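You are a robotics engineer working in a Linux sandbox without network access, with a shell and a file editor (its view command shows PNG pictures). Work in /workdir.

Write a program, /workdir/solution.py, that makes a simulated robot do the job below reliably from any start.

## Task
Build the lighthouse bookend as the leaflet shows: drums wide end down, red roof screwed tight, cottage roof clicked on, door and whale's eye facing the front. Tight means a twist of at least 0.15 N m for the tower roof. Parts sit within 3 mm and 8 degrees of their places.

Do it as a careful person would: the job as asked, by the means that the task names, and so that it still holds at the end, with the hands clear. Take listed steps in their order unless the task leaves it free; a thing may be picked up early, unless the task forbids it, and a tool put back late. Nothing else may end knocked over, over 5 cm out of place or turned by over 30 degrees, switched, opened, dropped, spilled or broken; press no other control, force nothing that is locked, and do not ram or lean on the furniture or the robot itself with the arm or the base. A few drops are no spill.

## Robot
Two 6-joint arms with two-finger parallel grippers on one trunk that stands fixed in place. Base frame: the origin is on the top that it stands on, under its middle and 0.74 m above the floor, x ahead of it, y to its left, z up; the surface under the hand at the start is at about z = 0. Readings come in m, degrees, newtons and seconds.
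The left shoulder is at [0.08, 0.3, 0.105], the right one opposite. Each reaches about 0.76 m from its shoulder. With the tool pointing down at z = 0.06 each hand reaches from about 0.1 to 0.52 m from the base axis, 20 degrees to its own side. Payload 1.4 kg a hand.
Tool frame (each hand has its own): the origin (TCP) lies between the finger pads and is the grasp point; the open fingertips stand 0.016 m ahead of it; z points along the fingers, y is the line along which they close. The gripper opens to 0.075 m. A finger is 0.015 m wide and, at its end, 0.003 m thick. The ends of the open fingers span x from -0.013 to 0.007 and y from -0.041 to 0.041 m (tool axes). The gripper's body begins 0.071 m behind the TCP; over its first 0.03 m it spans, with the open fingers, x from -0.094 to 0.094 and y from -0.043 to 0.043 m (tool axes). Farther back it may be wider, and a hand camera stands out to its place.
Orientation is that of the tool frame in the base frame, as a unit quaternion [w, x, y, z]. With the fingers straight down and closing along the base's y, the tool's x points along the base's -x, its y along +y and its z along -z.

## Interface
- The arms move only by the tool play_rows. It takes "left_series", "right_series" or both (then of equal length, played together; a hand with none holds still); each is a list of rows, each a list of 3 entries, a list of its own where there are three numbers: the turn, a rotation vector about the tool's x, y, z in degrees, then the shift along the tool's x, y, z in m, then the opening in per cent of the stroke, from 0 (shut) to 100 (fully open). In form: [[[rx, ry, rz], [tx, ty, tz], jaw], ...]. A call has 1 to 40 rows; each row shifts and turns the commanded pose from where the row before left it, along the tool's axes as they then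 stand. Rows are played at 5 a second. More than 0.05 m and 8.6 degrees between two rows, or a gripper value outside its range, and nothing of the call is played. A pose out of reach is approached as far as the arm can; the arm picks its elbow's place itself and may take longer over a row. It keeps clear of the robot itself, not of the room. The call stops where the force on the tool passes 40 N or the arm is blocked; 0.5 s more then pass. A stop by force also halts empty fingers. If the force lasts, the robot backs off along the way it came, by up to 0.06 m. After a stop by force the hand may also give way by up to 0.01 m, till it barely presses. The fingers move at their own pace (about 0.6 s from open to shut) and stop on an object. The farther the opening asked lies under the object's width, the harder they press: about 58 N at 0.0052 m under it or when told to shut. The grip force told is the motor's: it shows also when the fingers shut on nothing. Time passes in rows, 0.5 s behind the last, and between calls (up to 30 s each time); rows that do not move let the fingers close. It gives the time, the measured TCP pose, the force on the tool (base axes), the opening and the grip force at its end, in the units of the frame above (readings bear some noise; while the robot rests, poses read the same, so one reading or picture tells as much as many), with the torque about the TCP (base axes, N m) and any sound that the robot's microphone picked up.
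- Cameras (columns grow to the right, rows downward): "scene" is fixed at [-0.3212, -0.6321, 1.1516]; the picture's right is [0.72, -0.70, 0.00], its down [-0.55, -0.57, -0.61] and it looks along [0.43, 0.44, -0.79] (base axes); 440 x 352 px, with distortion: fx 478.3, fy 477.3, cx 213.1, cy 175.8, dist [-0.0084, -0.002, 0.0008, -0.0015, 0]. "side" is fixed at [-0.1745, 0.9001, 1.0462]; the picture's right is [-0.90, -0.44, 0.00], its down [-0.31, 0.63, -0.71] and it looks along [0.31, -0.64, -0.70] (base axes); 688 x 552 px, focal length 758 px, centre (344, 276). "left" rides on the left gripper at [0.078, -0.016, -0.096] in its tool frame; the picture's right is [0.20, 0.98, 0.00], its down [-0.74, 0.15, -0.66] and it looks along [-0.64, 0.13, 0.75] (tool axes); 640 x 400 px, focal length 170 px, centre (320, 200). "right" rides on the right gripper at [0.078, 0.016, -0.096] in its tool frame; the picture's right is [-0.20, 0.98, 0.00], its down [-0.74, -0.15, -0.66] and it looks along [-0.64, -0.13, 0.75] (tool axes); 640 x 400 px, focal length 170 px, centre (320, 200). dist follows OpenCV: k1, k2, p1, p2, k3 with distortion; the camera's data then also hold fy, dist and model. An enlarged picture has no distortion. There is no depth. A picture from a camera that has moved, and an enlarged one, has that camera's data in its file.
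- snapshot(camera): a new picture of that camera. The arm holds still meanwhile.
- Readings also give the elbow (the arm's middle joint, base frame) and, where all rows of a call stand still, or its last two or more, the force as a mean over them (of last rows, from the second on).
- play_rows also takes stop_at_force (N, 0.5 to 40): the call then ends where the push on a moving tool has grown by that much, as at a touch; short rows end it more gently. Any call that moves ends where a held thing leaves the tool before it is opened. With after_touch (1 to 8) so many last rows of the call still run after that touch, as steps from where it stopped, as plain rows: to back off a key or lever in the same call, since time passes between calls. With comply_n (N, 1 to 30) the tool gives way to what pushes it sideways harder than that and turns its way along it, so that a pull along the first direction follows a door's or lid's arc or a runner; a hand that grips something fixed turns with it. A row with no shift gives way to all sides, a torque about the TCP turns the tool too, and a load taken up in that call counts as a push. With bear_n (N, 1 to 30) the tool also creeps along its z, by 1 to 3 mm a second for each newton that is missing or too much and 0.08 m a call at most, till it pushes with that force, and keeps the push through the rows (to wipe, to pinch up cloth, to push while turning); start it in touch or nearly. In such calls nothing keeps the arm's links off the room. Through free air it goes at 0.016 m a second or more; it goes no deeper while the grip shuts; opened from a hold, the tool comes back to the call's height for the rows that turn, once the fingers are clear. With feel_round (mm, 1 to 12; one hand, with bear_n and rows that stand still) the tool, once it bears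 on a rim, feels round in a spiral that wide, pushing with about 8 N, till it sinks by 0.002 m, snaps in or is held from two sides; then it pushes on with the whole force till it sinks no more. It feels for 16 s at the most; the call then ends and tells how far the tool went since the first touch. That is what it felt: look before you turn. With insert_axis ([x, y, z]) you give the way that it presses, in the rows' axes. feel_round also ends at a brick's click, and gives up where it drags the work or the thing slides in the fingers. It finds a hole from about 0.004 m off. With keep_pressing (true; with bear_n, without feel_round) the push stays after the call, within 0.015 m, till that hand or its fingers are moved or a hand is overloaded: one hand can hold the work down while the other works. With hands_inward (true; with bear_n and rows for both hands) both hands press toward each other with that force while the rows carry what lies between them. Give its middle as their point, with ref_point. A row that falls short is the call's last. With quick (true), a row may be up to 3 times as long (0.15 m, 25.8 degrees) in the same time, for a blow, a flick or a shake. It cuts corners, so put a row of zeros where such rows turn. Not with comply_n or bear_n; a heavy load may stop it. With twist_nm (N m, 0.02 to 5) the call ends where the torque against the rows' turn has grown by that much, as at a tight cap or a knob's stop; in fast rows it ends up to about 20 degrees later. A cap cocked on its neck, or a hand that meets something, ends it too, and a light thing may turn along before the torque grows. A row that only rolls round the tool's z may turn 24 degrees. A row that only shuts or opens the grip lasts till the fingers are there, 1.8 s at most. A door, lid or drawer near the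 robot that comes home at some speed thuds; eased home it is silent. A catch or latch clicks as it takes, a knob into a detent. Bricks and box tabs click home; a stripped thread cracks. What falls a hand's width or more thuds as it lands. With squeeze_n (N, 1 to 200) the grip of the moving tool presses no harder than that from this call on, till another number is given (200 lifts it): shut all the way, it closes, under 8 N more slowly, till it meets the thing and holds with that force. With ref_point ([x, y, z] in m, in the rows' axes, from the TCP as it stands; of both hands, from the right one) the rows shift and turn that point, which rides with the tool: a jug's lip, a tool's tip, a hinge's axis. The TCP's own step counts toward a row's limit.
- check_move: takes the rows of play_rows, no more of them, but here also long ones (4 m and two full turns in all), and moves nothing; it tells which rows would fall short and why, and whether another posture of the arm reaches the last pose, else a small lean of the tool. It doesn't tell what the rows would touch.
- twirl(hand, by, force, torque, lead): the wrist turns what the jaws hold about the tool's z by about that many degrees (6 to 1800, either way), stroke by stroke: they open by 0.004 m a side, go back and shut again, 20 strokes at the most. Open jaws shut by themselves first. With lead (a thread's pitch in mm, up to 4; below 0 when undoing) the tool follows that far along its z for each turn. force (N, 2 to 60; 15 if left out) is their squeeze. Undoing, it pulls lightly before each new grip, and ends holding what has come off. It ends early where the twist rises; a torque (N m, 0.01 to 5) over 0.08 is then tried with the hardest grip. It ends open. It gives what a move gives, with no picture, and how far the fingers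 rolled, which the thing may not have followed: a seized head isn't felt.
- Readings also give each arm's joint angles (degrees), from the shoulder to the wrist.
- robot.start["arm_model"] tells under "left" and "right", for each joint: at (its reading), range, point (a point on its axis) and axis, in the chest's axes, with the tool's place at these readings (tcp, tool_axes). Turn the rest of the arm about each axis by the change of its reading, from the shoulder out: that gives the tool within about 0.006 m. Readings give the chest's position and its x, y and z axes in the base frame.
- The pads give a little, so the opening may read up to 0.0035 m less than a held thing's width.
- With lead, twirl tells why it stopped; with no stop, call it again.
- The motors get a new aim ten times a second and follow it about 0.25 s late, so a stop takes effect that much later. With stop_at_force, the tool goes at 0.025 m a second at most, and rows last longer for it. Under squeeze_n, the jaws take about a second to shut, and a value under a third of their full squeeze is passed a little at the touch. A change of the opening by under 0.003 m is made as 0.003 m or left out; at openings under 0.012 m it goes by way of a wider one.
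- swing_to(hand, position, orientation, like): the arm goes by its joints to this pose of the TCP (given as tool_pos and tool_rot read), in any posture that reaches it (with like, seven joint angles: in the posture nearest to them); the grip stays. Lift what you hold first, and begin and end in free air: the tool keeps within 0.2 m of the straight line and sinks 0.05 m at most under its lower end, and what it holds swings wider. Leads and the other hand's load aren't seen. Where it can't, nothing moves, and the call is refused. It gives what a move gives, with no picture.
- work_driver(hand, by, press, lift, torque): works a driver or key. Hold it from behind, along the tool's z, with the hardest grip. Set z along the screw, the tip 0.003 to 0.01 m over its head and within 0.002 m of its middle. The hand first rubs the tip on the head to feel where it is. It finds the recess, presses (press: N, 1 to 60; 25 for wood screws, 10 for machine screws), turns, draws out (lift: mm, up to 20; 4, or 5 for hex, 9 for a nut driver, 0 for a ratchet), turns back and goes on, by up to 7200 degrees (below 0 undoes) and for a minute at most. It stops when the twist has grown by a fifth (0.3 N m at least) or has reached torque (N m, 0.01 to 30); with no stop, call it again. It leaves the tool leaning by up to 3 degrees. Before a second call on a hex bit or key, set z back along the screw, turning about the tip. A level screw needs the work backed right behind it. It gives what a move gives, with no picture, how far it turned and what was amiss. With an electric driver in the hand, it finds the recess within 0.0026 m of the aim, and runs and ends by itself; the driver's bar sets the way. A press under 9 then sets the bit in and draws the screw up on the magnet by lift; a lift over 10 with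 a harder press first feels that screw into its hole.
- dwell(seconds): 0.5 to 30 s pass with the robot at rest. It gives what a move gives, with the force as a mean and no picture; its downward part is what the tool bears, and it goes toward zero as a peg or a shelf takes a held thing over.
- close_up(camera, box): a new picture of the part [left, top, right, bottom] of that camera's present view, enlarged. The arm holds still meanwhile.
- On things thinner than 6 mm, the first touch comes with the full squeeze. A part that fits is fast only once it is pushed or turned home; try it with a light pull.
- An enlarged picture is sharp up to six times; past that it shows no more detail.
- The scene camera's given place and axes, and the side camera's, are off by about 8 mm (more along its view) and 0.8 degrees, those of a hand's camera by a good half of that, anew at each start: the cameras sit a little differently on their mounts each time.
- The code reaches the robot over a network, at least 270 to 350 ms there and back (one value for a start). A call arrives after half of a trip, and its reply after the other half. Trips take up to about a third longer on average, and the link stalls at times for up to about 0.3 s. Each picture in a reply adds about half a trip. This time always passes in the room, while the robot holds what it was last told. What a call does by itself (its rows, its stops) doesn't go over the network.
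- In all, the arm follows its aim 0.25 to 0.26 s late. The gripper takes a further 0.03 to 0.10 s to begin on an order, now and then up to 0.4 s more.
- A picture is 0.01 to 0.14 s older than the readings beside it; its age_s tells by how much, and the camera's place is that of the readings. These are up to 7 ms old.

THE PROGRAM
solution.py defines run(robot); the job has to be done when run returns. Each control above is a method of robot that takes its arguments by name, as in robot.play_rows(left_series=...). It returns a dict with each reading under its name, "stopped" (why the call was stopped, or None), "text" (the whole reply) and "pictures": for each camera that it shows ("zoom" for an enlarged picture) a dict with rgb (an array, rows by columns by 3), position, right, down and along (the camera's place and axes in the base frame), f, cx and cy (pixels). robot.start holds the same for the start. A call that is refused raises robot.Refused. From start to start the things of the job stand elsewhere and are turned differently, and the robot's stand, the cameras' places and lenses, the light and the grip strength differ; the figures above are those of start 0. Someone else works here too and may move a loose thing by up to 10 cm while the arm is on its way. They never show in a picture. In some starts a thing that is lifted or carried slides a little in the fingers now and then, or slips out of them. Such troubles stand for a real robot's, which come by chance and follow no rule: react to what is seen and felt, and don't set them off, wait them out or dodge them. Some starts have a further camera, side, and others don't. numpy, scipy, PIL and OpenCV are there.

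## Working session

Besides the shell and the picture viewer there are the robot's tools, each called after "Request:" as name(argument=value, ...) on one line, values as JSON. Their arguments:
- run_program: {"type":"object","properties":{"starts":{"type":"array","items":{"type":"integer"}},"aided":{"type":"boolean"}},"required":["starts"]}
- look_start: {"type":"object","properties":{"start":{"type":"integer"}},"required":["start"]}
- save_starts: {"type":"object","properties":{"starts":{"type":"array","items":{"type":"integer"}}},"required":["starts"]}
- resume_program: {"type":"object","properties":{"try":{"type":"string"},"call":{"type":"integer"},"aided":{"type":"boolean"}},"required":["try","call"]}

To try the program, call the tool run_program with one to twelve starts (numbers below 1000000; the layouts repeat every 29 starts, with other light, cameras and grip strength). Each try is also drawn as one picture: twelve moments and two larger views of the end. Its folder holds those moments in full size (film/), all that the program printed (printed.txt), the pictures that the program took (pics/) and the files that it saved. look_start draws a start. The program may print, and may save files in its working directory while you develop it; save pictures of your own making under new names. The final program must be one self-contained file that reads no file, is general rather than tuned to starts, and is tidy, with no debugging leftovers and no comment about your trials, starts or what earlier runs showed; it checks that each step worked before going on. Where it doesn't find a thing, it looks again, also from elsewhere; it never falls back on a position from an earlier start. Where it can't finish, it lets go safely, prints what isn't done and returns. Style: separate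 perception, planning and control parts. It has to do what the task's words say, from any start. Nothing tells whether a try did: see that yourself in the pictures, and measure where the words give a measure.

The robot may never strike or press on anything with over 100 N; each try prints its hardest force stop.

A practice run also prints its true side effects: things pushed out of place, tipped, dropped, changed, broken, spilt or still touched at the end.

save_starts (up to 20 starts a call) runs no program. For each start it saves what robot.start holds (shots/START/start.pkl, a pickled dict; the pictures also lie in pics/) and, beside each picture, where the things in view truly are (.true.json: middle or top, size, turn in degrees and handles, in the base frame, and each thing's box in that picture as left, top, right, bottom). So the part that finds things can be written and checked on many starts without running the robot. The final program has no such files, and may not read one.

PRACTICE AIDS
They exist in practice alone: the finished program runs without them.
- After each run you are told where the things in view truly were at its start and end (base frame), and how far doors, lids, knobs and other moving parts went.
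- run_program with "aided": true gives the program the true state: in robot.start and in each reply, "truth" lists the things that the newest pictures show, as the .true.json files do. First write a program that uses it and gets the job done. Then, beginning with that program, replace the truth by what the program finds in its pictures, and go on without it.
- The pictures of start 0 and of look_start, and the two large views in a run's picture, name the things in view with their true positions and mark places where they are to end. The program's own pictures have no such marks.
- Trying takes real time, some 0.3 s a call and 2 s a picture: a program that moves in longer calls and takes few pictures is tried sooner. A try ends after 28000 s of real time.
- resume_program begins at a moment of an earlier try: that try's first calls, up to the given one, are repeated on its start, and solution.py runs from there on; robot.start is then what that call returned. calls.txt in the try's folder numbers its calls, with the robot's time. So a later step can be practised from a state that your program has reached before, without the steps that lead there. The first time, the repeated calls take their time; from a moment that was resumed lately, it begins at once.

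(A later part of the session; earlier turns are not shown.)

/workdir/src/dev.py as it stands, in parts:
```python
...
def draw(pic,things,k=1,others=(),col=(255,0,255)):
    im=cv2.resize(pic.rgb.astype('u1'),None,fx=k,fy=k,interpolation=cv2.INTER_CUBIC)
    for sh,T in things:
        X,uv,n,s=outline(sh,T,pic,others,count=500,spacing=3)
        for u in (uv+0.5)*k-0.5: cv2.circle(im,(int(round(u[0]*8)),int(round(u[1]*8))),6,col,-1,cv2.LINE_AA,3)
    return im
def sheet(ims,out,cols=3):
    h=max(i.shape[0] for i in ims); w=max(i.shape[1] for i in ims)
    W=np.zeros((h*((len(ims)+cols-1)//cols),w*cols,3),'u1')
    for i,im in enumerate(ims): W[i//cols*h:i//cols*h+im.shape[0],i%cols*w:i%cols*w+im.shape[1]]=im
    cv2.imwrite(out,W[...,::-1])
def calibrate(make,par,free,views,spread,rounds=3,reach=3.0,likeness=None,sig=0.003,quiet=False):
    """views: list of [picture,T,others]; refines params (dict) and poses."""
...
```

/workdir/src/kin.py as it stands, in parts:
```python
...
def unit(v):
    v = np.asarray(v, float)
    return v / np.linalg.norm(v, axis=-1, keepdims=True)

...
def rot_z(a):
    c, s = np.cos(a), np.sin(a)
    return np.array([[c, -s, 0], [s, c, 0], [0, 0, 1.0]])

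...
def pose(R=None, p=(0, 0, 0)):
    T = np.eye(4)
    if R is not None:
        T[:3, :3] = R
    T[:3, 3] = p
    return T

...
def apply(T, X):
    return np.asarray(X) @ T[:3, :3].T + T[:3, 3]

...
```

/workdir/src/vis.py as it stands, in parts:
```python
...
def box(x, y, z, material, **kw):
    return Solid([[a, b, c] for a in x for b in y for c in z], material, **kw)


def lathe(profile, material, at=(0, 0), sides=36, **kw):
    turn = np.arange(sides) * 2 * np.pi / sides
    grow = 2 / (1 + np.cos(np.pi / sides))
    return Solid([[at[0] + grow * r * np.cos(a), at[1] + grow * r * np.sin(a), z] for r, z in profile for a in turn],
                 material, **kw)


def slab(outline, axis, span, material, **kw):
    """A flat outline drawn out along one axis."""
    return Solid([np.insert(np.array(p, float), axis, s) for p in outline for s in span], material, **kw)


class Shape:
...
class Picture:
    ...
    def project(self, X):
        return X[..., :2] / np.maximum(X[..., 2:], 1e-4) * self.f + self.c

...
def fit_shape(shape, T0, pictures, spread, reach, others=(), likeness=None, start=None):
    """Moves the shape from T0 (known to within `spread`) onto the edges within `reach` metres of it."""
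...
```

```bash
cd /workdir; cat src/vis.py; cat src/dev.py; cat src/arm0.py
```

```text
from kin import *
import cv2
from scipy.ndimage import gaussian_filter1d
from scipy.spatial import ConvexHull

MATERIALS = ['any', 'table', 'tray', 'wood', 'sea', 'red', 'white', 'grey', 'black', 'yellow', 'teal',
             'navy', 'green', 'dark', 'steel', 'finger']
MAT = {name: i for i, name in enumerate(MATERIALS)}


class Solid:
    """A convex body: its bounding planes and the edges between them."""

    def __init__(self, points, material, decal=None, edges=True):
        points = np.asarray(points, float)
        hull = ConvexHull(points)
        self.material = MAT[material]
        self.points = points[hull.vertices]
        self.centre = (self.points.min(0) + self.points.max(0)) / 2
        self.radius = np.linalg.norm(self.points - self.centre, axis=1).max()
        faces = hull.equations
        self.planes = faces[np.unique(np.round(faces, 5) + 0.0, axis=0, return_index=True)[1]]
        rows = []
        for i, (corners, beside) in enumerate(zip(hull.simplices, hull.neighbors)):
            for k, j in enumerate(beside):
                flatness = faces[i, :3] @ faces[j, :3]
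                if j < i or flatness > 0.99999 or not edges:
                    continue
                first, second = faces[i, :3], faces[j, :3]
                if decal is not None:
                    if max(first @ decal, second @ decal) < 0.99:
                        continue
                    first = second = np.asarray(decal, float)
                a, b = np.delete(corners, k)
                rows.append([*points[a], *points[b], *first, *second, flatness < 0.85])
        self.edges = np.array(rows).reshape(-1, 13)

    def hit(self, eye, rays):
        """Distance along each ray at which it enters the body (inf for a miss), and the face met."""
        depth, face = np.full(len(rays), np.inf), np.zeros((len(rays), 3))
        to = self.centre - eye
        near = np.flatnonzero(to @ to - (rays @ to) ** 2 < self.radius ** 2)
        if len(near):
            slope = rays[near] @ self.planes[:, :3].T
            slope[np.abs(slope) < 1e-12] = 1e-12
            t = -(self.planes[:, :3] @ eye + self.planes[:, 3]) / slope
            entries = np.where(slope < 0, t, -np.inf)
            enter, leave = entries.max(1), np.where(slope > 0, t, np.inf).min(1)
            met = (enter < leave) & (enter > 0)
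            depth[near[met]] = enter[met]
            face[near[met]] = self.planes[entries.argmax(1)[met], :3]
        return depth, face


def box(x, y, z, material, **kw):
    return Solid([[a, b, c] for a in x for b in y for c in z], material, **kw)


def lathe(profile, material, at=(0, 0), sides=36, **kw):
    turn = np.arange(sides) * 2 * np.pi / sides
    grow = 2 / (1 + np.cos(np.pi / sides))
    return Solid([[at[0] + grow * r * np.cos(a), at[1] + grow * r * np.sin(a), z] for r, z in profile for a in turn],
                 material, **kw)


def slab(outline, axis, span, material, **kw):
    """A flat outline drawn out along one axis."""
    return Solid([np.insert(np.array(p, float), axis, s) for p in outline for s in span], material, **kw)


class Shape:
    def __init__(self, solids):
        self.solids = solids
        self.edges = np.vstack([s.edges for s in solids])
        self.owner = np.concatenate([np.full(len(s.edges), i) for i, s in enumerate(solids)])
        self.points = np.vstack([s.points for s in solids])

    def cast(self, T, rays, skip=None):
        """Depth, material and face normal met by the camera's rays; T is the shape's pose in the camera."""
        eye, local = inv(T)[:3, 3], rays @ T[:3, :3]
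        depth, material, face = np.full(len(rays), np.inf), np.zeros(len(rays), int), np.zeros((len(rays), 3))
        for i, solid in enumerate(self.solids):
            d, n = solid.hit(eye, local)
            if skip is not None:
                d[skip == i] = np.inf
            nearer = d < depth
            depth[nearer], material[nearer], face[nearer] = d[nearer], solid.material, n[nearer]
        return depth, material, face


def cast_all(things, rays):
    depth, material = np.full(len(rays), np.inf), np.zeros(len(rays), int)
    for shape, T in things:
        d, m, _ = shape.cast(T, rays)
        material[d < depth] = m[d < depth]
        depth = np.minimum(depth, d)
    return depth, material


class Picture:
    def __init__(self, data):
        self.rgb = np.ascontiguousarray(data['rgb'][..., :3]).astype(np.float32)
        self.size = np.array(self.rgb.shape[1::-1])
        self.f = np.array([data['f'], data.get('fy', data['f'])], float)
        self.c = np.array([data['cx'], data['cy']], float) - 0.5
        axes = np.array([data['right'], data['down'], data['along']], float).T
        self.given = pose(Rotation.from_matrix(axes).as_matrix(), data['position'])

    def project(self, X):
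        return X[..., :2] / np.maximum(X[..., 2:], 1e-4) * self.f + self.c

    def rays(self, uv):
        return unit(np.concatenate([(uv - self.c) / self.f, np.ones(uv.shape[:-1] + (1,))], -1))

    def inside(self, uv, border=0):
        return ((uv >= border) & (uv <= self.size - 1 - border)).all(-1)

    def sample(self, uv):
        uv = np.clip(uv, -1e4, 1e4).astype(np.float32)
        flat = uv if uv.ndim == 3 else uv.reshape(-1, 1, 2)
        out = [cv2.remap(self.rgb, part[..., 0], part[..., 1], cv2.INTER_LINEAR, borderMode=cv2.BORDER_REPLICATE)
               for part in np.split(flat, np.arange(30000, len(flat), 30000)) if len(part)]
        return np.concatenate(out).reshape(uv.shape[:-1] + (3,)) if out else np.zeros(uv.shape[:-1] + (3,))


def outline(shape, T, picture, others=(), count=400, spacing=3.0):
    """Points on the shape's visible edges: place, image normal and the materials on both sides."""
    E, eye = shape.edges, inv(T)[:3, 3]
    view = unit(eye - E[:, :3])
    first, second = (view * E[:, 6:9]).sum(1), (view * E[:, 9:12]).sum(1)
    shown = np.where(E[:, 12] > 0, np.maximum(first, second) > 0.02, (first > 0) != (second > 0))
    E, owner = E[shown], shape.owner[shown]
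    cuts = np.ceil(np.linalg.norm(E[:, 3:6] - E[:, :3], axis=1) / 0.004).astype(int)
    edge = np.repeat(np.arange(len(E)), cuts)
    step = (E[edge, 3:6] - E[edge, :3]) / cuts[edge, None]
    start = E[edge, :3] + step * (np.arange(len(edge)) - np.repeat(np.cumsum(cuts) - cuts, cuts))[:, None]
    a, b = apply(T, start), apply(T, start + step)
    ua, ub = picture.project(a), picture.project(b)
    length = np.linalg.norm(ub - ua, axis=1) * (a[:, 2] > 0.01) * (b[:, 2] > 0.01) * picture.inside((ua + ub) / 2, 3)
    run = np.cumsum(length)
    total = run[-1] if len(run) else 0.0
    at = np.arange(0.5, total, max(spacing, total / count))
    k = np.searchsorted(run, at)
    X = start[k] + step[k] * (1 - (run[k] - at) / length[k])[:, None]
    seen = apply(T, X)
    uv, far = picture.project(seen), np.linalg.norm(seen, axis=1)
    normal = unit(ub[k] - ua[k]) @ np.array([[0.0, 1], [-1, 0]])
    keep = picture.inside(uv, 3) & (shape.cast(T, unit(seen), owner[edge[k]])[0] > far - 0.0004)
    sides, faces, depths = [], [], []
    for sign in (-1, 1):
        rays = picture.rays(uv + sign * 2.0 * normal)
        depth, material, face = shape.cast(T, rays)
        if others:
            behind, stuff = cast_all(others, rays)
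            material = np.where(behind < depth, stuff, material)
            keep &= cast_all(others, picture.rays(uv + sign * 4.0 * normal))[0] > far - 0.002
        sides.append(material), faces.append(face), depths.append(np.minimum(depth, 9.0))
    same = (sides[0] == sides[1]) & ((faces[0] * faces[1]).sum(1) > 0.9) & (np.abs(depths[0] - depths[1]) < 0.004)
    keep &= ~same & (np.minimum(*depths) < 9.0)
    return X[keep], uv[keep], normal[keep], np.stack(sides, 1)[keep]


def find_edges(picture, uv, normal, sides, reach, likeness=None):
    """Offset of the likeliest edge along each normal, and how well it is marked (0 to 1)."""
    step = max(0.5, reach / 24)
    pad = int(np.ceil(3.0 / step)) + 2
    n = int(np.ceil(reach / step)) + pad
    t = np.arange(-n, n + 1) * step
    line = uv[:, None] + t[None, :, None] * normal[:, None]
    along = (normal @ np.array([[0.0, 1], [-1, 0]]))[:, None]
    colour = sum(picture.sample(line + k * along) for k in (-1.2, 0, 1.2)) / 3
    slope = np.linalg.norm(gaussian_filter1d(colour, max(0.9 / step, 0.8), axis=1, order=1), axis=2) / step
    contrast = slope / (gaussian_filter1d(colour.max(2), 1.5 / step, axis=1) + 25)
    mark = contrast ** 2 / (contrast ** 2 + 0.035 ** 2)
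    if likeness is not None:
        gap = max(1, int(round(2.5 / step)))
        mark = mark * likeness(np.roll(colour, gap, 1), sides[:, :1]) * likeness(np.roll(colour, -gap, 1), sides[:, 1:])
    peak = (slope >= np.roll(slope, 1, 1)) & (slope > np.roll(slope, -1, 1)) & (np.abs(t) <= reach) & picture.inside(line, 1)
    best = (mark * peak * np.exp(-(t / reach) ** 2)).argmax(1).clip(1, 2 * n - 1)
    row = np.arange(len(uv))
    before, here, after = (slope[row, best + k] for k in (-1, 0, 1))
    shift = 0.5 * (before - after) / np.minimum(before - 2 * here + after, -1e-6)
    return t[best] + shift.clip(-0.5, 0.5) * step, (mark * peak)[row, best]


def twist(T):
    return np.concatenate([rotvec(T[:3, :3]), T[:3, 3]])


def nudge(T, d):
    return T @ pose(rot(d[:3]), d[3:6])


class Fit:
    """A shape's pose in the camera, what the edges tell of it (information matrix) and the share of them found."""

    def __init__(self, T, information, found, count):
        self.T, self.information, self.found, self.count = T, information, found, count


def fit_shape(shape, T0, pictures, spread, reach, others=(), likeness=None, start=None):
    """Moves the shape from T0 (known to within `spread`) onto the edges within `reach` metres of it."""
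    prior = np.diag(1 / np.square(spread)) if np.ndim(spread) == 1 else np.linalg.inv(spread)
    T = T0 if start is None else start
    information, found, count, fine = np.zeros((6, 6)), 0.0, 0, 0
    while fine < 2:
        marks, widest = [], 0.0
        for picture in pictures:
            X, uv, normal, sides = outline(shape, T, picture, others)
            if len(X) > 5:
                pixels = float(np.clip(reach * picture.f[0] / np.median(apply(T, X)[:, 2]), 2.5, 70))
                offset, weight = find_edges(picture, uv, normal, sides, pixels, likeness)
                marks.append((picture, X, normal, uv + offset[:, None] * normal, weight, pixels))
                widest = max(widest, pixels)
        if not marks:
            return Fit(T, np.zeros((6, 6)), 0.0, 0)
        for shrink in (1.0, 0.6, 0.4, 0.25, 0.2, 0.2):
            information, pull, hits = np.zeros((6, 6)), np.zeros(6), []
            for picture, X, normal, goal, weight, pixels in marks:
                seen = apply(T, X)
                miss = ((goal - picture.project(seen)) * normal).sum(1)
                across = normal * picture.f / seen[:, 2:]
                g = np.column_stack([across, -(across * seen[:, :2]).sum(1) / seen[:, 2]]) @ T[:3, :3]
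                J = np.hstack([np.cross(X, g), g])
                scale = max(0.5, pixels * shrink * 0.5)
                w = weight / (1 + (miss / scale) ** 2) ** 2 / (max(1.0, scale) ** 2 * max(1.0, len(X) / 100))
                information += J.T @ (J * w[:, None])
                pull += J.T @ (w * miss)
                hits.append((np.abs(miss) < 1.2) & (weight > 0.2))
            T = nudge(T, np.linalg.solve(information + prior, pull - prior @ twist(inv(T0) @ T)))
        hits = np.concatenate(hits)
        found, count = hits.mean(), len(hits)
        fine += widest <= 2.5
        reach *= 0.55
    return Fit(T, information, found, count)
from vis import *
import pickle,glob,json
from scipy.spatial import cKDTree
np.set_printoptions(precision=2,suppress=True,linewidth=200)
def draw(pic,things,k=1,others=(),col=(255,0,255)):
    im=cv2.resize(pic.rgb.astype('u1'),None,fx=k,fy=k,interpolation=cv2.INTER_CUBIC)
    for sh,T in things:
        X,uv,n,s=outline(sh,T,pic,others,count=500,spacing=3)
        for u in (uv+0.5)*k-0.5: cv2.circle(im,(int(round(u[0]*8)),int(round(u[1]*8))),6,col,-1,cv2.LINE_AA,3)
    return im
def sheet(ims,out,cols=3):
    h=max(i.shape[0] for i in ims); w=max(i.shape[1] for i in ims)
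    W=np.zeros((h*((len(ims)+cols-1)//cols),w*cols,3),'u1')
    for i,im in enumerate(ims): W[i//cols*h:i//cols*h+im.shape[0],i%cols*w:i%cols*w+im.shape[1]]=im
    cv2.imwrite(out,W[...,::-1])
def calibrate(make,par,free,views,spread,rounds=3,reach=3.0,likeness=None,sig=0.003,quiet=False):
    """views: list of [picture,T,others]; refines params (dict) and poses."""
    par=dict(par)
    for it in range(rounds):
        sh=make(par); alt=[make({**par,k:par[k]+0.0002}) for k in free]
        H=np.eye(len(free))/sig**2; g=np.zeros(len(free)); allm=[]; back=[]
        for v in views:
            pic,T,oth=v
            X,uv,n,s=outline(sh,T,pic,oth)
            if len(X)<10: back.append(None); continue
            off,w=find_edges(pic,uv,n,s,reach,likeness)
            seen=apply(T,X); ac=n*pic.f/seen[:,2:]
            gg=np.column_stack([ac,-(ac*seen[:,:2]).sum(1)/seen[:,2]])@T[:3,:3]; J=np.hstack([np.cross(X,gg),gg])
            P=[]
            for a in alt:
                X2,uv2,n2,_=outline(a,T,pic,(),count=4000,spacing=0.7)
                d,i=cKDTree(X2).query(X)
                c=(n2[i]*n).sum(1); ok=(np.abs(c)>0.95)&(d<0.0012)
                P.append(np.where(ok,((uv2[i]-uv)*n2[i]).sum(1)/np.where(ok,c,1),0)/0.0002)
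            P=np.array(P).T
            w=w/(1+(off/(reach/3))**2)**2
            A=J.T@(J*w[:,None])+np.diag(1/np.square(spread)); Bm=J.T@(P*w[:,None]); Ai=np.linalg.inv(A)
            H+=P.T@(P*w[:,None])-Bm.T@Ai@Bm; g+=P.T@(w*off)-Bm.T@Ai@(J.T@(w*off))
            back.append((Ai,Bm,J.T@(w*off))); allm.append(off[w>0.1])
        d=np.linalg.solve(H,g)
        for k,x in zip(free,d): par[k]+=x
        for v,b in zip(views,back):
            if b: v[1]=nudge(v[1],b[0]@(b[2]-b[1]@d))
        if not quiet or it==rounds-1: print('rms %.2f'%np.concatenate(allm).std(),{k:round(float(par[k])*1000,2) for k in free})
    print('sd',dict(zip(free,np.round(np.sqrt(np.diag(np.linalg.inv(H)))*1000,2).tolist())))
    return par
from kin import *
class Arm0:
    def __init__(s,robot,h):
        s.robot=robot; s.h=h; s.r=robot.start; s.C=s.T(); s.jaw=100
    def T(s): return pose(from_quat(s.r[s.h+'_tool_rot']),s.r[s.h+'_tool_pos'])
    def q(s): return ik(s.h,s.T())
    def play(s,path,**kw):
        for i in range(0,len(path),40):
            rows=[]
            for T in path[i:i+40]:
                D=inv(s.C)@T; rows.append([np.degrees(rotvec(D[:3,:3])).tolist(),D[:3,3].tolist(),s.jaw]); s.C=T
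            s.r=s.robot.play_rows(**{s.h+'_series':rows},**kw)
            ex=[k for k in s.r if 'reach' in k]
            if s.r['stopped'] or ex:
                print('STOP',s.r['stopped'],[(k,s.r[k]) for k in ex]); s.C=s.T(); return False
        return True
    def line(s,T,step=0.02,**kw):
        D=rotvec(s.C[:3,:3].T@T[:3,:3]); d=T[:3,3]-s.C[:3,3]
        n=max(1,int(np.ceil(max(np.linalg.norm(d)/step,np.degrees(np.linalg.norm(D))/6))))
        return s.play([pose(s.C[:3,:3]@rot(D*k/n),s.C[:3,3]+d*k/n) for k in range(1,n+1)],**kw)
    def joint(s,q1,**kw):
        q0=ik(s.h,s.C)
        for n in range(1,200):
            P=[fk(s.h,q0+(q1-q0)*k/n) for k in range(n+1)]
            if all(np.linalg.norm(a[:3,3]-b[:3,3])<0.04 and np.linalg.norm(rotvec(a[:3,:3].T@b[:3,:3]))<0.13 for a,b in zip(P,P[1:])): break
        return s.play(P[1:],**kw)
    def grip(s,jaw,n=1,**kw):
        s.jaw=jaw; return s.play([s.C]*n,**kw)
def mount(h):
    g=1 if h=='left' else -1
    z=unit([-0.64,0.13*g,0.755]); x=unit([0.203*g,0.979,0]); x=unit(x-z*(x@z))
    return pose(np.array([x,np.cross(z,x),z]).T,[0.078,-0.016*g,-0.096])
def proj(p,X):
    d=np.array(X)-p['position']; z=d@p['along']
    return np.stack([p['cx']+p['f']*(d@p['right'])/z, p['cy']+p['f']*(d@p['down'])/z],-1)
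```

```bash
cd /workdir; cat cal_base.py; echo ------; cat solution.py; ls runs; ls runs/009_start9 | head; cat shots/9/pics/*left.true.json | head -c 1500
```

```text
import sys; sys.path.insert(0,'src')
from dev import *
par=dict(h=0.022,xm=-0.098,rub=0.004,sx0=0.0273,sx1=0.0517,sy0=-0.0443,sy1=-0.0318,rx=-0.023,ry=0.018,rr=0.004,rt=0.166,tr=0.0035,t0=0.156,p1=0.078,p2=0.054,py=0.026,pr=0.003,ph=0.034,uh=0.136,ur=0.03,ux=-0.112,w=0.06)
def make(p):
    arc=[(s*(p['w']-p['ur']+p['ur']*np.cos(a)),p['uh']-p['ur']+p['ur']*np.sin(a)) for s in(-1,1) for a in np.linspace(0,np.pi/2,7)]
    return Shape([box((p['xm'],.112),(-p['w'],p['w']),(p['rub'],p['h']),'sea'),
      box((p['ux'],.112),(-p['w'],p['w']),(0,p['rub']),'black'),
      slab(arc+[(-p['w'],p['rub']),(p['w'],p['rub'])],0,(p['ux'],p['xm']),'wood'),
      box((p['sx0'],p['sx1']),(p['sy0'],p['sy1']),(p['h'],p['h']+5e-5),'dark',decal=UP),
      lathe([(p['rr'],p['h']),(p['rr'],p['t0'])],'steel',(p['rx'],p['ry']),20),
      lathe([(p['tr'],p['t0']),(p['tr'],p['rt']-0.0015),(p['tr']-0.0015,p['rt'])],'steel',(p['rx'],p['ry']),20)]+
      [lathe([(p['pr'],p['h']),(p['pr'],p['ph'])],'wood',(x,p['py']),20) for x in (p['p1'],p['p2'])])
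if __name__=='__main__':
  sh=make(par); views=[]; ims=[]
  for s in (4,13,23):
    TR,log=pickle.load(open(f'runs/008_start{s}/views.pkl','rb'))
    b=TR['bookend base']; B=pose(rot_z(np.radians(b['yaw'])),b['centre'][:2]+[0])
    out=[]
    for L in log:
        pic=Picture(L['zoom']); T0=inv(pic.given)@B
        best=None
        # coarse start: align sea-blue mask centroid
        r,g,bl=pic.rgb.transpose(2,0,1); m=(bl>r*1.25)&(bl>g*1.02)
        m=cv2.morphologyEx(m.astype('u1'),cv2.MORPH_OPEN,np.ones((5,5)))
        n,lab,st,cen=cv2.connectedComponentsWithStats(m); k=1+st[1:,4].argmax()
        G=np.stack(np.meshgrid(np.arange(0,640,4.),np.arange(0,400,4.)),-1).reshape(-1,2)
        mat=sh.cast(T0,pic.rays(G))[1]; c0=G[mat==MAT['sea']].mean(0)
        R=Rotation.align_vectors([pic.rays(cen[k])],[pic.rays(c0)])[0].as_matrix()
        f=max((fit_shape(sh,T0,[pic],[.06,.06,.06,.03,.03,.03],rc,start=pose(R)@T0) for rc in (0.008,0.014,0.025)),key=lambda f:f.found)
        out.append(round(float(f.found),2))
        L['fit']=f
        if f.found>0.55: views.append([pic,f.T,()])
    print(out); pickle.dump([(L['h'],L['r'],Picture(L['zoom']).given,L['fit']) for L in log]+[B],open(f'tmp/fits{s}.pkl','wb'))
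  par=calibrate(make,par,[k for k in par if k not in('ux','w')],views[::2],[1]*6,rounds=4,reach=5,quiet=True)
  par=calibrate(make,par,[k for k in par if k not in('ux','w')],views[::2],[1]*6,rounds=2,reach=2)
  sheet([draw(v[0],[(make(par),v[1])],1.5) for v in views[::2][::6]][:6],'tmp/a.png',2)
------
import sys; sys.path.insert(0,'/workdir/src')
from arm0 import *
import pickle,time
def run(robot):
    TR={t['name']:t for t in robot.start['truth']}
    b=TR['bookend base']; B=pose(rot_z(np.radians(b['yaw'])),b['centre'][:2]+[0])
    A={h:Arm0(robot,h) for h in('left','right')}
    log=[]
    park=lambda h:np.radians([60 if h=='left' else -60,-20,0,70,0,0])
    for h,a in A.items():
        q=a.q(); a.line(pose(tool_rot(q[0],np.radians(30)),a.C[:3,3]+rot_z(q[0])@[-0.03,0,0.12]))
        a.joint(park(h))
        for jaw in (100,60,30):
            a.grip(jaw)
            log.append(dict(name='fingers',h=h,r=a.r,zoom=robot.close_up(camera=h,box=[213,150,427,283])['pictures']['zoom'],wide=robot.snapshot(camera=h)['pictures'][h]))
        a.grip(100)
    hp=lambda T:apply(inv(B),apply(T,np.array([[0,0,0.016],[.09,0,-.1],[-.09,.06,-.06],[-.09,-.06,-.06],[0,.06,-.06],[0,-.06,-.06],[-.04,0,-.1],[0,.04,0],[0,-.04,0]])))
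    def clear(T):
        P=hp(T)
        return not ((P[:,0]>-0.15)&(P[:,0]<0.02)&(np.abs(P[:,1])<0.1)&(P[:,2]<0.195)).any() and T[0,3]<0.47
    targets=[(n,np.array(t['centre'])) for n,t in TR.items() if not any(k in n for k in('tray','leaflet','base'))]
    targets+=[('slot',apply(B,[0.04,-0.038,0.022])),('pegs',apply(B,[0.066,0.026,0.028])),('tip',apply(B,[-0.022,0.018,0.16]))]
    for h,a in A.items():
        for n,X in targets:
            if (X[1]>0.03)!=(h=='left'): continue
            az=np.arctan2(*(X-ROOT[h])[1::-1])
            many=n in('toy whale','toy cottage','cottage roof','slot','pegs','tip')
            for dh,lean in ([(-100,20),(-50,35),(0,42),(50,35),(100,20),(0,15)] if many else [(0,42),(20,20)]):
                for extra in (0,10,20,30):
                    R=rot(rot_z(az)[:,1]*-np.radians(extra))@tool_rot(az+np.radians(dh),np.radians(lean))
                    T=pose(R,X+[0,0,0.055]); U=pose(tool_rot(az,np.radians(30)),[X[0],X[1],0.23])
                    V=pose(R,X+[0,0,0.055+0.04])
                    if margin(ik(h,T))>0.06 and margin(ik(h,U))>0 and clear(T): break
                else: continue
                if np.linalg.norm(a.C[:2,3]-X[:2])>0.01:
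                    if a.C[2,3]<0.2: a.line(lastU)
                    a.joint(ik(h,U))
                elif X[2]<0.1 and np.linalg.norm(X[:2]-apply(B,[-0.05,0,0])[:2])<0.22: a.line(U)
                lastU=U
                a.joint(ik(h,T)); a.line(T)
                w=robot.snapshot(camera=h)['pictures'][h]; u,v=proj(w,X); k=4
                z=robot.close_up(camera=h,box=[int(u-320/k),int(max(0,v-200/k)),int(u+320/k),int(v+200/k)])['pictures']['zoom']
                log.append(dict(name=n,h=h,r=a.r,wide=w,zoom=z))
        a.line(lastU); a.joint(park(h))
    pickle.dump((TR,log),open('views.pkl','wb'))
    print(len(log))
003_start8
004_start12
004_start8
005_start10
006_start6
007_start6
008_start13
008_start23
008_start4
009_start23
009_start9
calls.txt
film
film.png
pics
printed.txt
solution.py
views.pkl
{"time_s": 0.0, "things": [{"name": "bookend base", "centre": [0.25, -0.012, 0.083], "size": [0.224, 0.12, 0.166], "yaw": 168.0, "tilt": 0, "foot_top_z": [0.0, 0.166], "box": [0, 0, 62, 80]}, {"name": "rock disc", "centre": [0.138, 0.15, 0.007], "size": [0.056, 0.053, 0.014], "yaw": 105.0, "tilt": 0, "foot_top_z": [0.0, 0.014]}, {"name": "large red drum", "centre": [0.361, 0.35, 0.018], "size": [0.05, 0.048, 0.024], "yaw": -157.0, "tilt": 0, "foot_top_z": [0.006, 0.03], "box": [350, 92, 401, 146]}, {"name": "large white drum", "centre": [0.35, 0.262, 0.018], "size": [0.046, 0.043, 0.024], "yaw": -87.0, "tilt": 0, "foot_top_z": [0.006, 0.03], "box": [268, 65, 315, 120]}, {"name": "small red drum", "centre": [0.355, 0.177, 0.016], "size": [0.041, 0.039, 0.02], "yaw": -87.0, "tilt": 0, "foot_top_z": [0.006, 0.026], "box": [177, 58, 231, 108]}, {"name": "small white drum", "centre": [0.255, 0.341, 0.016], "size": [0.038, 0.036, 0.02], "yaw": -87.0, "tilt": 0, "foot_top_z":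 [0.006, 0.026]}, {"name": "gallery disc", "centre": [0.456, 0.011, 0.006], "size": [0.046, 0.044, 0.011], "yaw": 57.0, "tilt": 0, "foot_top_z": [0.0, 0.011], "box": [73, 134, 124, 170]}, {"name": "lantern drum", "centre": [0.442, 0.224, 0.016], "size": [0.026, 0.025, 0.02], "yaw": -87.0, "tilt": 0, "foot_top_z": [0.006, 0.026], "box": [248, 158, 272, 181]}, {"name": "toy cottage", "centre": [0.259, -0.225, 0.023], "size": [0.044, 0.032, 0.033], "yaw": -126.0, "tilt": 0, "foot_top_z": [0.006, 0.039]}, {"name": "
```

```bash
cd /workdir; cat > /tmp/s1.py <<'E'
import sys; sys.path.insert(0,'/workdir/src')
from dev import *
TR,log=pickle.load(open('runs/009_start9/views.pkl','rb'))
print([(i,L['name'][:9]) for i,L in enumerate(log)])
ims=[cv2.resize(L['zoom']['rgb'][...,:3],(320,200),interpolation=cv2.INTER_AREA) for L in log]
sheet(ims,'tmp/a.png',6)
E
python3 /tmp/s1.py
```

```text
[(0, 'fingers'), (1, 'fingers'), (2, 'fingers'), (3, 'fingers'), (4, 'fingers'), (5, 'fingers'), (6, 'rock disc'), (7, 'rock disc'), (8, 'large red'), (9, 'large red'), (10, 'large whi'), (11, 'large whi'), (12, 'small red'), (13, 'small red'), (14, 'small whi'), (15, 'small whi'), (16, 'lantern d'), (17, 'lantern d'), (18, 'tower roo'), (19, 'tower roo'), (20, 'slot'), (21, 'toy cotta'), (22, 'toy cotta'), (23, 'toy cotta'), (24, 'toy cotta'), (25, 'toy cotta'), (26, 'toy cotta'), (27, 'toy whale'), (28, 'toy whale'), (29, 'toy whale'), (30, 'toy whale'), (31, 'toy whale'), (32, 'toy whale'), (33, 'cottage r'), (34, 'cottage r'), (35, 'cottage r'), (36, 'cottage r'), (37, 'cottage r'), (38, 'pegs'), (39, 'tip'), (40, 'tip'), (41, 'tip'), (42, 'tip'), (43, 'tip'), (44, 'tip')]
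```

View /workdir/tmp/a.png

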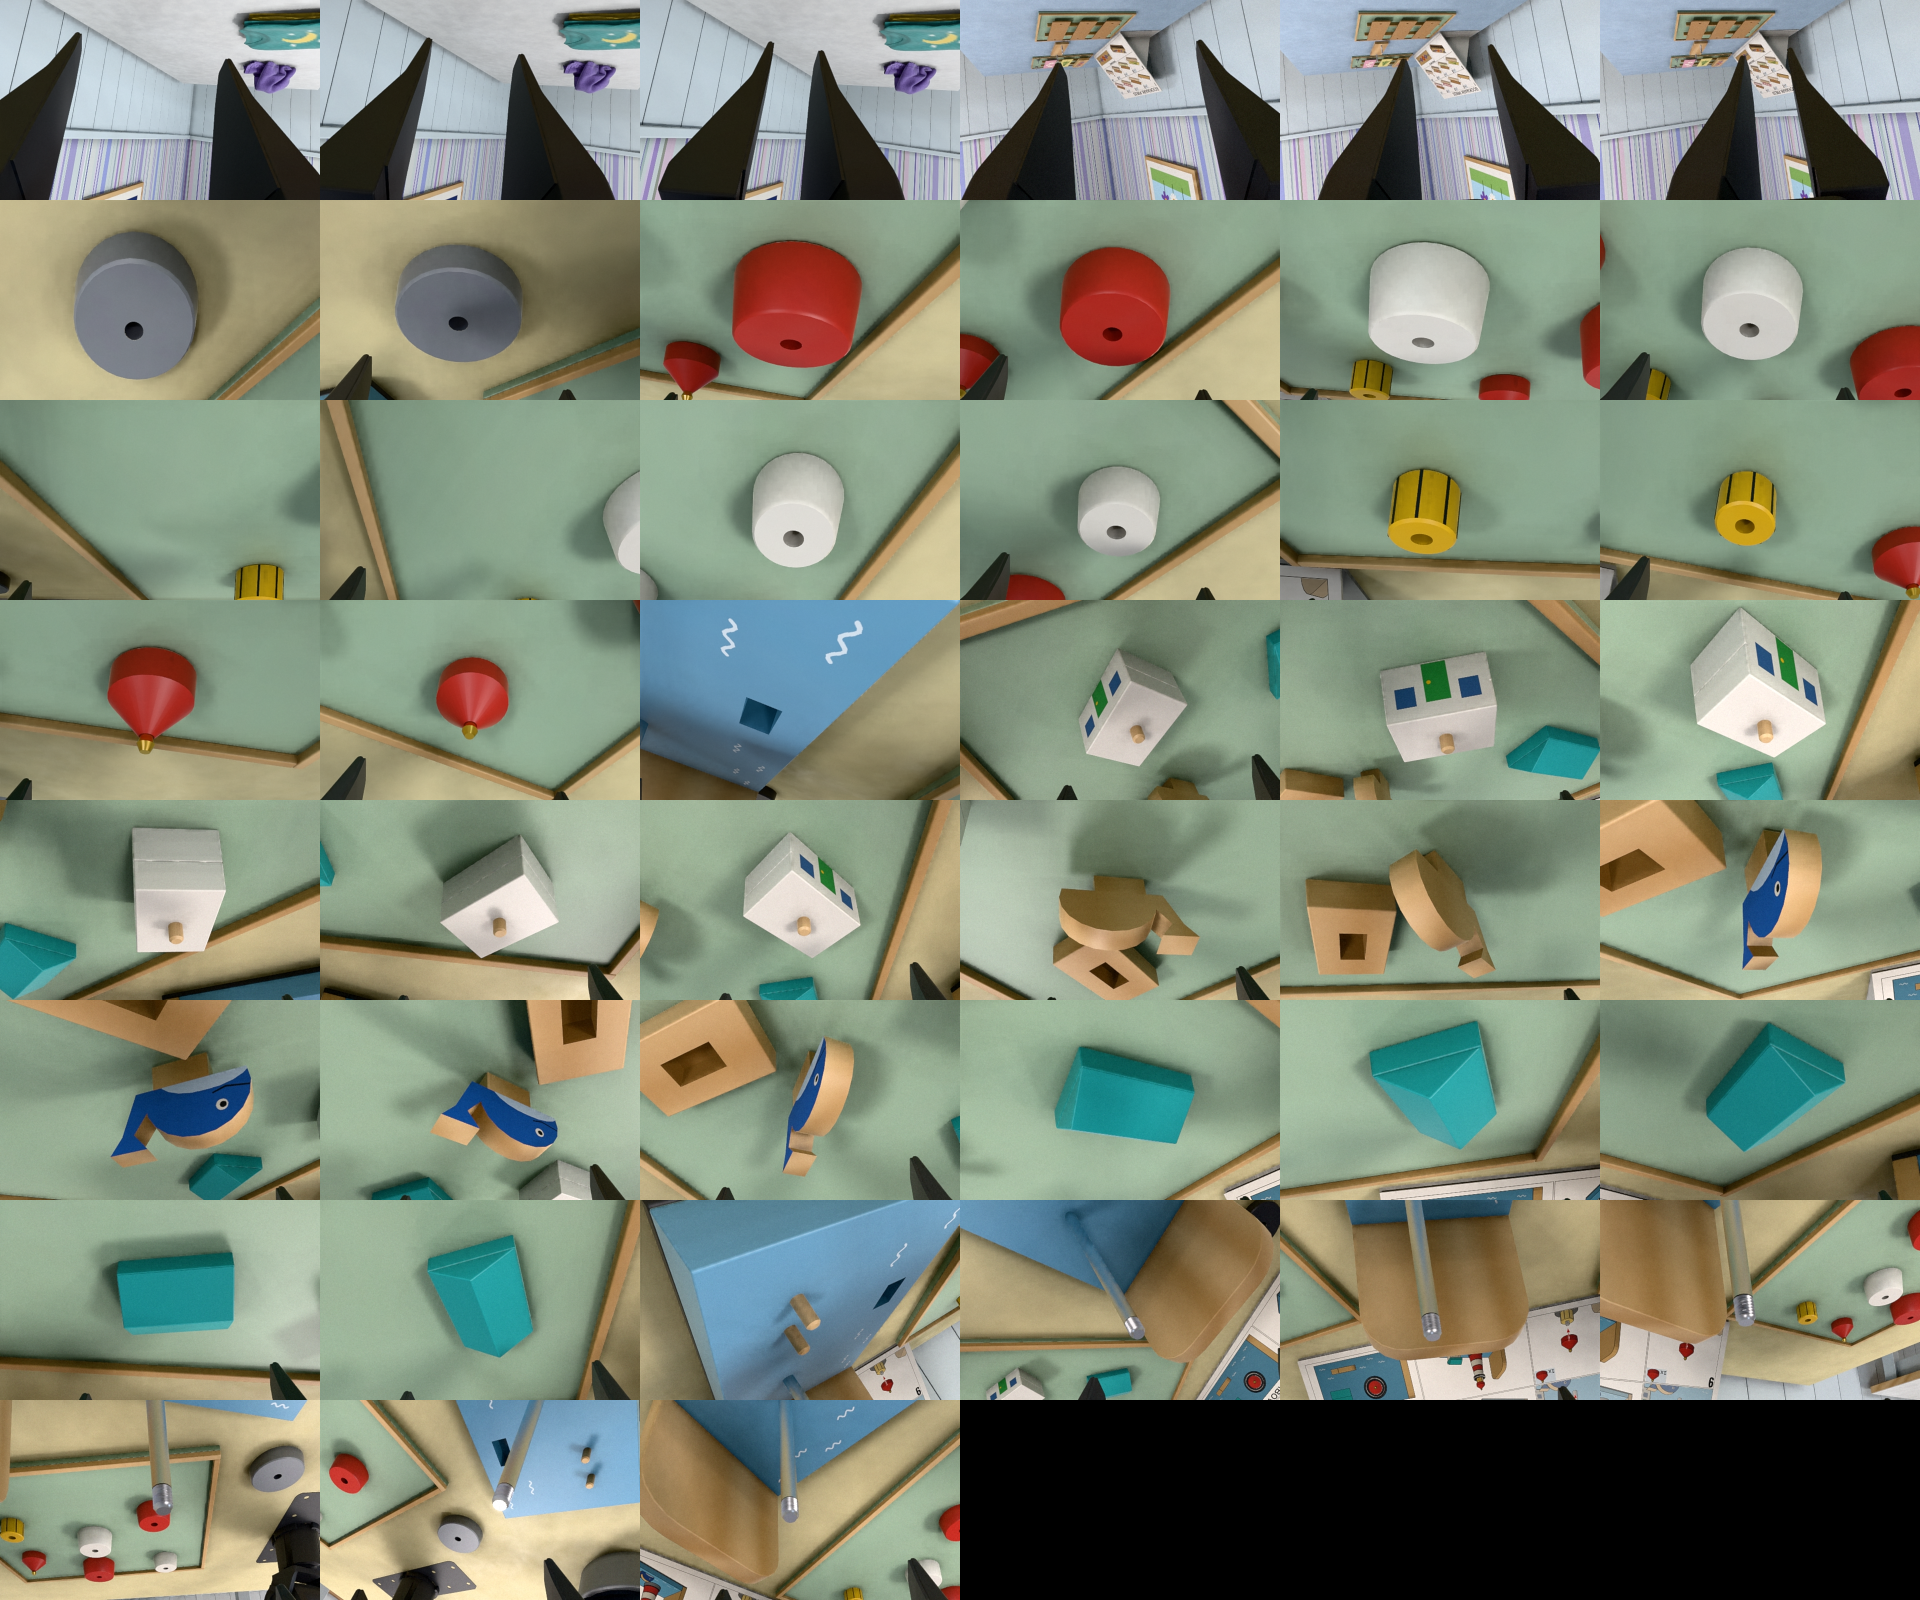

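```bash
cd /workdir; cat > cal_parts.py <<'E'
import sys; sys.path.insert(0,'src')
from dev import *
def disc(mat):
    def mk(p):
        b=p['b']
        return Shape([lathe([(p['r0'],0),(p['r1'],p['h']-b),(p['r1']-b,p['h'])],mat,sides=40),
                      lathe([(p['rh'],p['h']),(p['rh'],p['h']+5e-5)],'dark',sides=20,decal=UP)])
    return mk
def roof(p):
    return Shape([lathe([(p['r0'],0),(p['r1'],p['h1'])],'red',sides=40),lathe([(p['r1'],p['h1']),(p['r2'],p['h2'])],'red',sides=40),
                  lathe([(p['rk'],p['h2']),(p['rk'],p['h2']+0.002),(p['rk']*.6,p['h']-0.001),(0.0005,p['h'])],'yellow',sides=16)])
def cottage(p):
    f=-p['w']-5e-5; N=np.array([0,-1.,0])
    return Shape([box((-p['l'],p['l']),(-p['w'],p['w']),(0,p['h']),'white'),lathe([(p['sr'],p['h']),(p['sr'],p['sh'])],'wood',sides=20),
      box((-p['dw'],p['dw']),(f,-p['w']),(p['d0'],p['d1']),'green',decal=N)]+
      [box((s*p['w0'],s*p['w1']),(f,-p['w']),(p['z0'],p['z1']),'navy',decal=N) for s in(-1,1)])
def croof(p):
    return Shape([box((-p['l'],p['l']),(-p['w'],p['w']),(0,p['h1']),'teal'),slab([(-p['w2'],p['h1']),(p['w2'],p['h1']),(0,p['h'])],0,(-p['l2'],p['l2']),'teal')])
mm=lambda **k:{a:b/1000 for a,b in k.items()}
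M={'rock disc':(disc('grey'),mm(r0=28,r1=27,h=14,b=0.7,rh=4.3),['r1','h','rh']),
 'large red drum':(disc('red'),mm(r0=25,r1=23,h=24,b=.5,rh=4.3),['r1','h','rh']),
 'large white drum':(disc('white'),mm(r0=22.8,r1=21,h=24,b=.5,rh=4.3),['r1','h','rh']),
 'small white drum':(disc('white'),mm(r0=19,r1=17,h=20,b=.5,rh=4.3),['r1','h','rh']),
 'lantern drum':(disc('yellow'),mm(r0=13,r1=13,h=20,b=.5,rh=4.3),['r1','h','rh']),
 'tower roof':(roof,mm(r0=16.5,r1=16.5,h1=10,r2=3,h2=25,rk=2.5,h=31),['r1','h1','r2','h2','rk','h']),
 'toy cottage':(cottage,mm(l=22,w=16,h=26,sr=3,sh=33,dw=5,d0=0.5,d1=18,w0=9,w1=17,z0=12,z1=20),['w','h','sr','sh','dw','d0','d1','w0','w1','z0','z1']),
 'cottage roof':(croof,mm(l=25,w=19,h1=9,w2=19,l2=25,h=22),['w','h1','w2','l2','h'])}
def search(sh,T0,pic):
    best=None
    c=apply(T0,sh.points.mean(0))
    for dx in (-.012,-.006,0,.006,.012):
        for dy in (-.012,-.006,0,.006,.012):
            R=Rotation.align_vectors([unit(c+[dx,dy,0])],[unit(c)])[0].as_matrix()
            f=fit_shape(sh,T0,[pic],[.05,.05,.05,.02,.02,.02],0.005,start=pose(R)@T0)
            if best is None or f.found*min(f.count,150)>best.found*min(best.count,150): best=f
    return best
if __name__=='__main__':
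  V={}
  for s in (9,23):
    TR,log=pickle.load(open(f'runs/009_start{s}/views.pkl','rb'))
    for L in log:
        n=L['name']
        if n not in M: continue
        t=TR[n]; B=pose(rot_z(np.radians(t['yaw'])),t['centre'][:2]+[t['foot_top_z'][0]])
        pic=Picture(L['zoom']); f=search(M[n][0](M[n][1]),inv(pic.given)@B,pic)
        V.setdefault(n,[]).append([pic,f.T,(),f.found])
  pickle.dump(V,open('tmp/partviews.pkl','wb'))
  for n in V: print(n,[round(float(v[3]),2) for v in V[n]])
E
time python3 cal_parts.py
```

```text
rock disc [0.77, 0.74, 0.81, 0.78]
large red drum [0.74, 0.83, 0.76, 0.79]
large white drum [0.68, 0.74, 0.71, 0.76]
small white drum [0.71, 0.66, 0.77, 0.78]
lantern drum [0.6, 0.64, 0.62, 0.66]
tower roof [0.77, 0.86, 0.81, 0.87]
toy cottage [0.82, 0.84, 0.82, 0.91, 0.9, 0.87, 0.81, 0.94, 0.88, 0.93, 0.39, 0.94]
cottage roof [0.71, 0.78, 0.79, 0.86, 0.84, 0.8, 0.89, 0.9, 0.93, 0.87]
real	0m35.891s
user	0m33.982s
sys	0m2.096s
```

```bash
cd /workdir; cat > /tmp/s2.py <<'E'
import sys; sys.path.insert(0,'/workdir'); sys.path.insert(0,'/workdir/src')
from cal_parts import *
V=pickle.load(open('tmp/partviews.pkl','rb')); ims=[]
for n,(mk,par,free) in M.items():
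    print(n); vs=[v[:3] for v in V[n] if v[3]>0.55]
    par=calibrate(mk,par,free,vs,[.05,.05,.05,1,1,1],rounds=4,reach=6,quiet=True)
    par=calibrate(mk,par,free,vs,[.05,.05,.05,1,1,1],rounds=3,reach=2.5,quiet=True)
    for v in vs[:1]+vs[-1:]:
        c=v[0].project(apply(v[1],[0,0,.01])).astype(int); im=draw(v[0],[(mk(par),v[1])],1.5); c=(c*1.5).astype(int)
        im=np.pad(im,((300,300),(300,300),(0,0)))[c[1]+300-200:c[1]+500,c[0]+300-230:c[0]+530]; ims.append(im)
sheet(ims,'tmp/a.png',4)
E
time python3 /tmp/s2.py | grep -v '^sd'
```

```text
rock disc
rms 0.97 {'r1': 26.98, 'h': 13.36, 'rh': 4.24}
rms 0.45 {'r1': 26.89, 'h': 13.3, 'rh': 4.23}
large red drum
rms 0.74 {'r1': 22.78, 'h': 23.65, 'rh': 4.31}
rms 0.48 {'r1': 22.74, 'h': 23.59, 'rh': 4.3}
large white drum
rms 0.63 {'r1': 20.53, 'h': 23.16, 'rh': 4.31}
rms 0.39 {'r1': 20.51, 'h': 23.13, 'rh': 4.3}
small white drum
rms 0.88 {'r1': 17.09, 'h': 19.64, 'rh': 4.35}
rms 0.51 {'r1': 17.04, 'h': 19.42, 'rh': 4.34}
lantern drum
rms 0.95 {'r1': 13.2, 'h': 19.79, 'rh': 4.28}
rms 0.45 {'r1': 13.11, 'h': 19.48, 'rh': 4.23}
tower roof
rms 0.62 {'r1': 16.71, 'h1': 10.42, 'r2': 2.32, 'h2': 25.42, 'rk': 3.19, 'h': 31.79}
rms 0.32 {'r1': 16.69, 'h1': 10.4, 'r2': 2.08, 'h2': 25.5, 'rk': 3.38, 'h': 31.74}
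toy cottage
rms 0.52 {'w': 15.95, 'h': 25.65, 'sr': 2.93, 'sh': 32.11, 'dw': 5.04, 'd0': 0.26, 'd1': 18.64, 'w0': 9.04, 'w1': 17.12, 'z0': 10.54, 'z1': 19.67}
rms 0.36 {'w': 15.95, 'h': 25.65, 'sr': 2.94, 'sh': 32.1, 'dw': 5.07, 'd0': 0.3, 'd1': 18.66, 'w0': 9.05, 'w1': 17.16, 'z0': 10.55, 'z1': 19.7}
cottage roof
rms 0.62 {'w': 19.08, 'h1': 8.55, 'w2': 19.21, 'l2': 25.06, 'h': 21.77}
rms 0.41 {'w': 19.18, 'h1': 8.5, 'w2': 19.36, 'l2': 25.12, 'h': 21.81}
real	0m10.529s
user	0m11.479s
sys	0m1.193s
```

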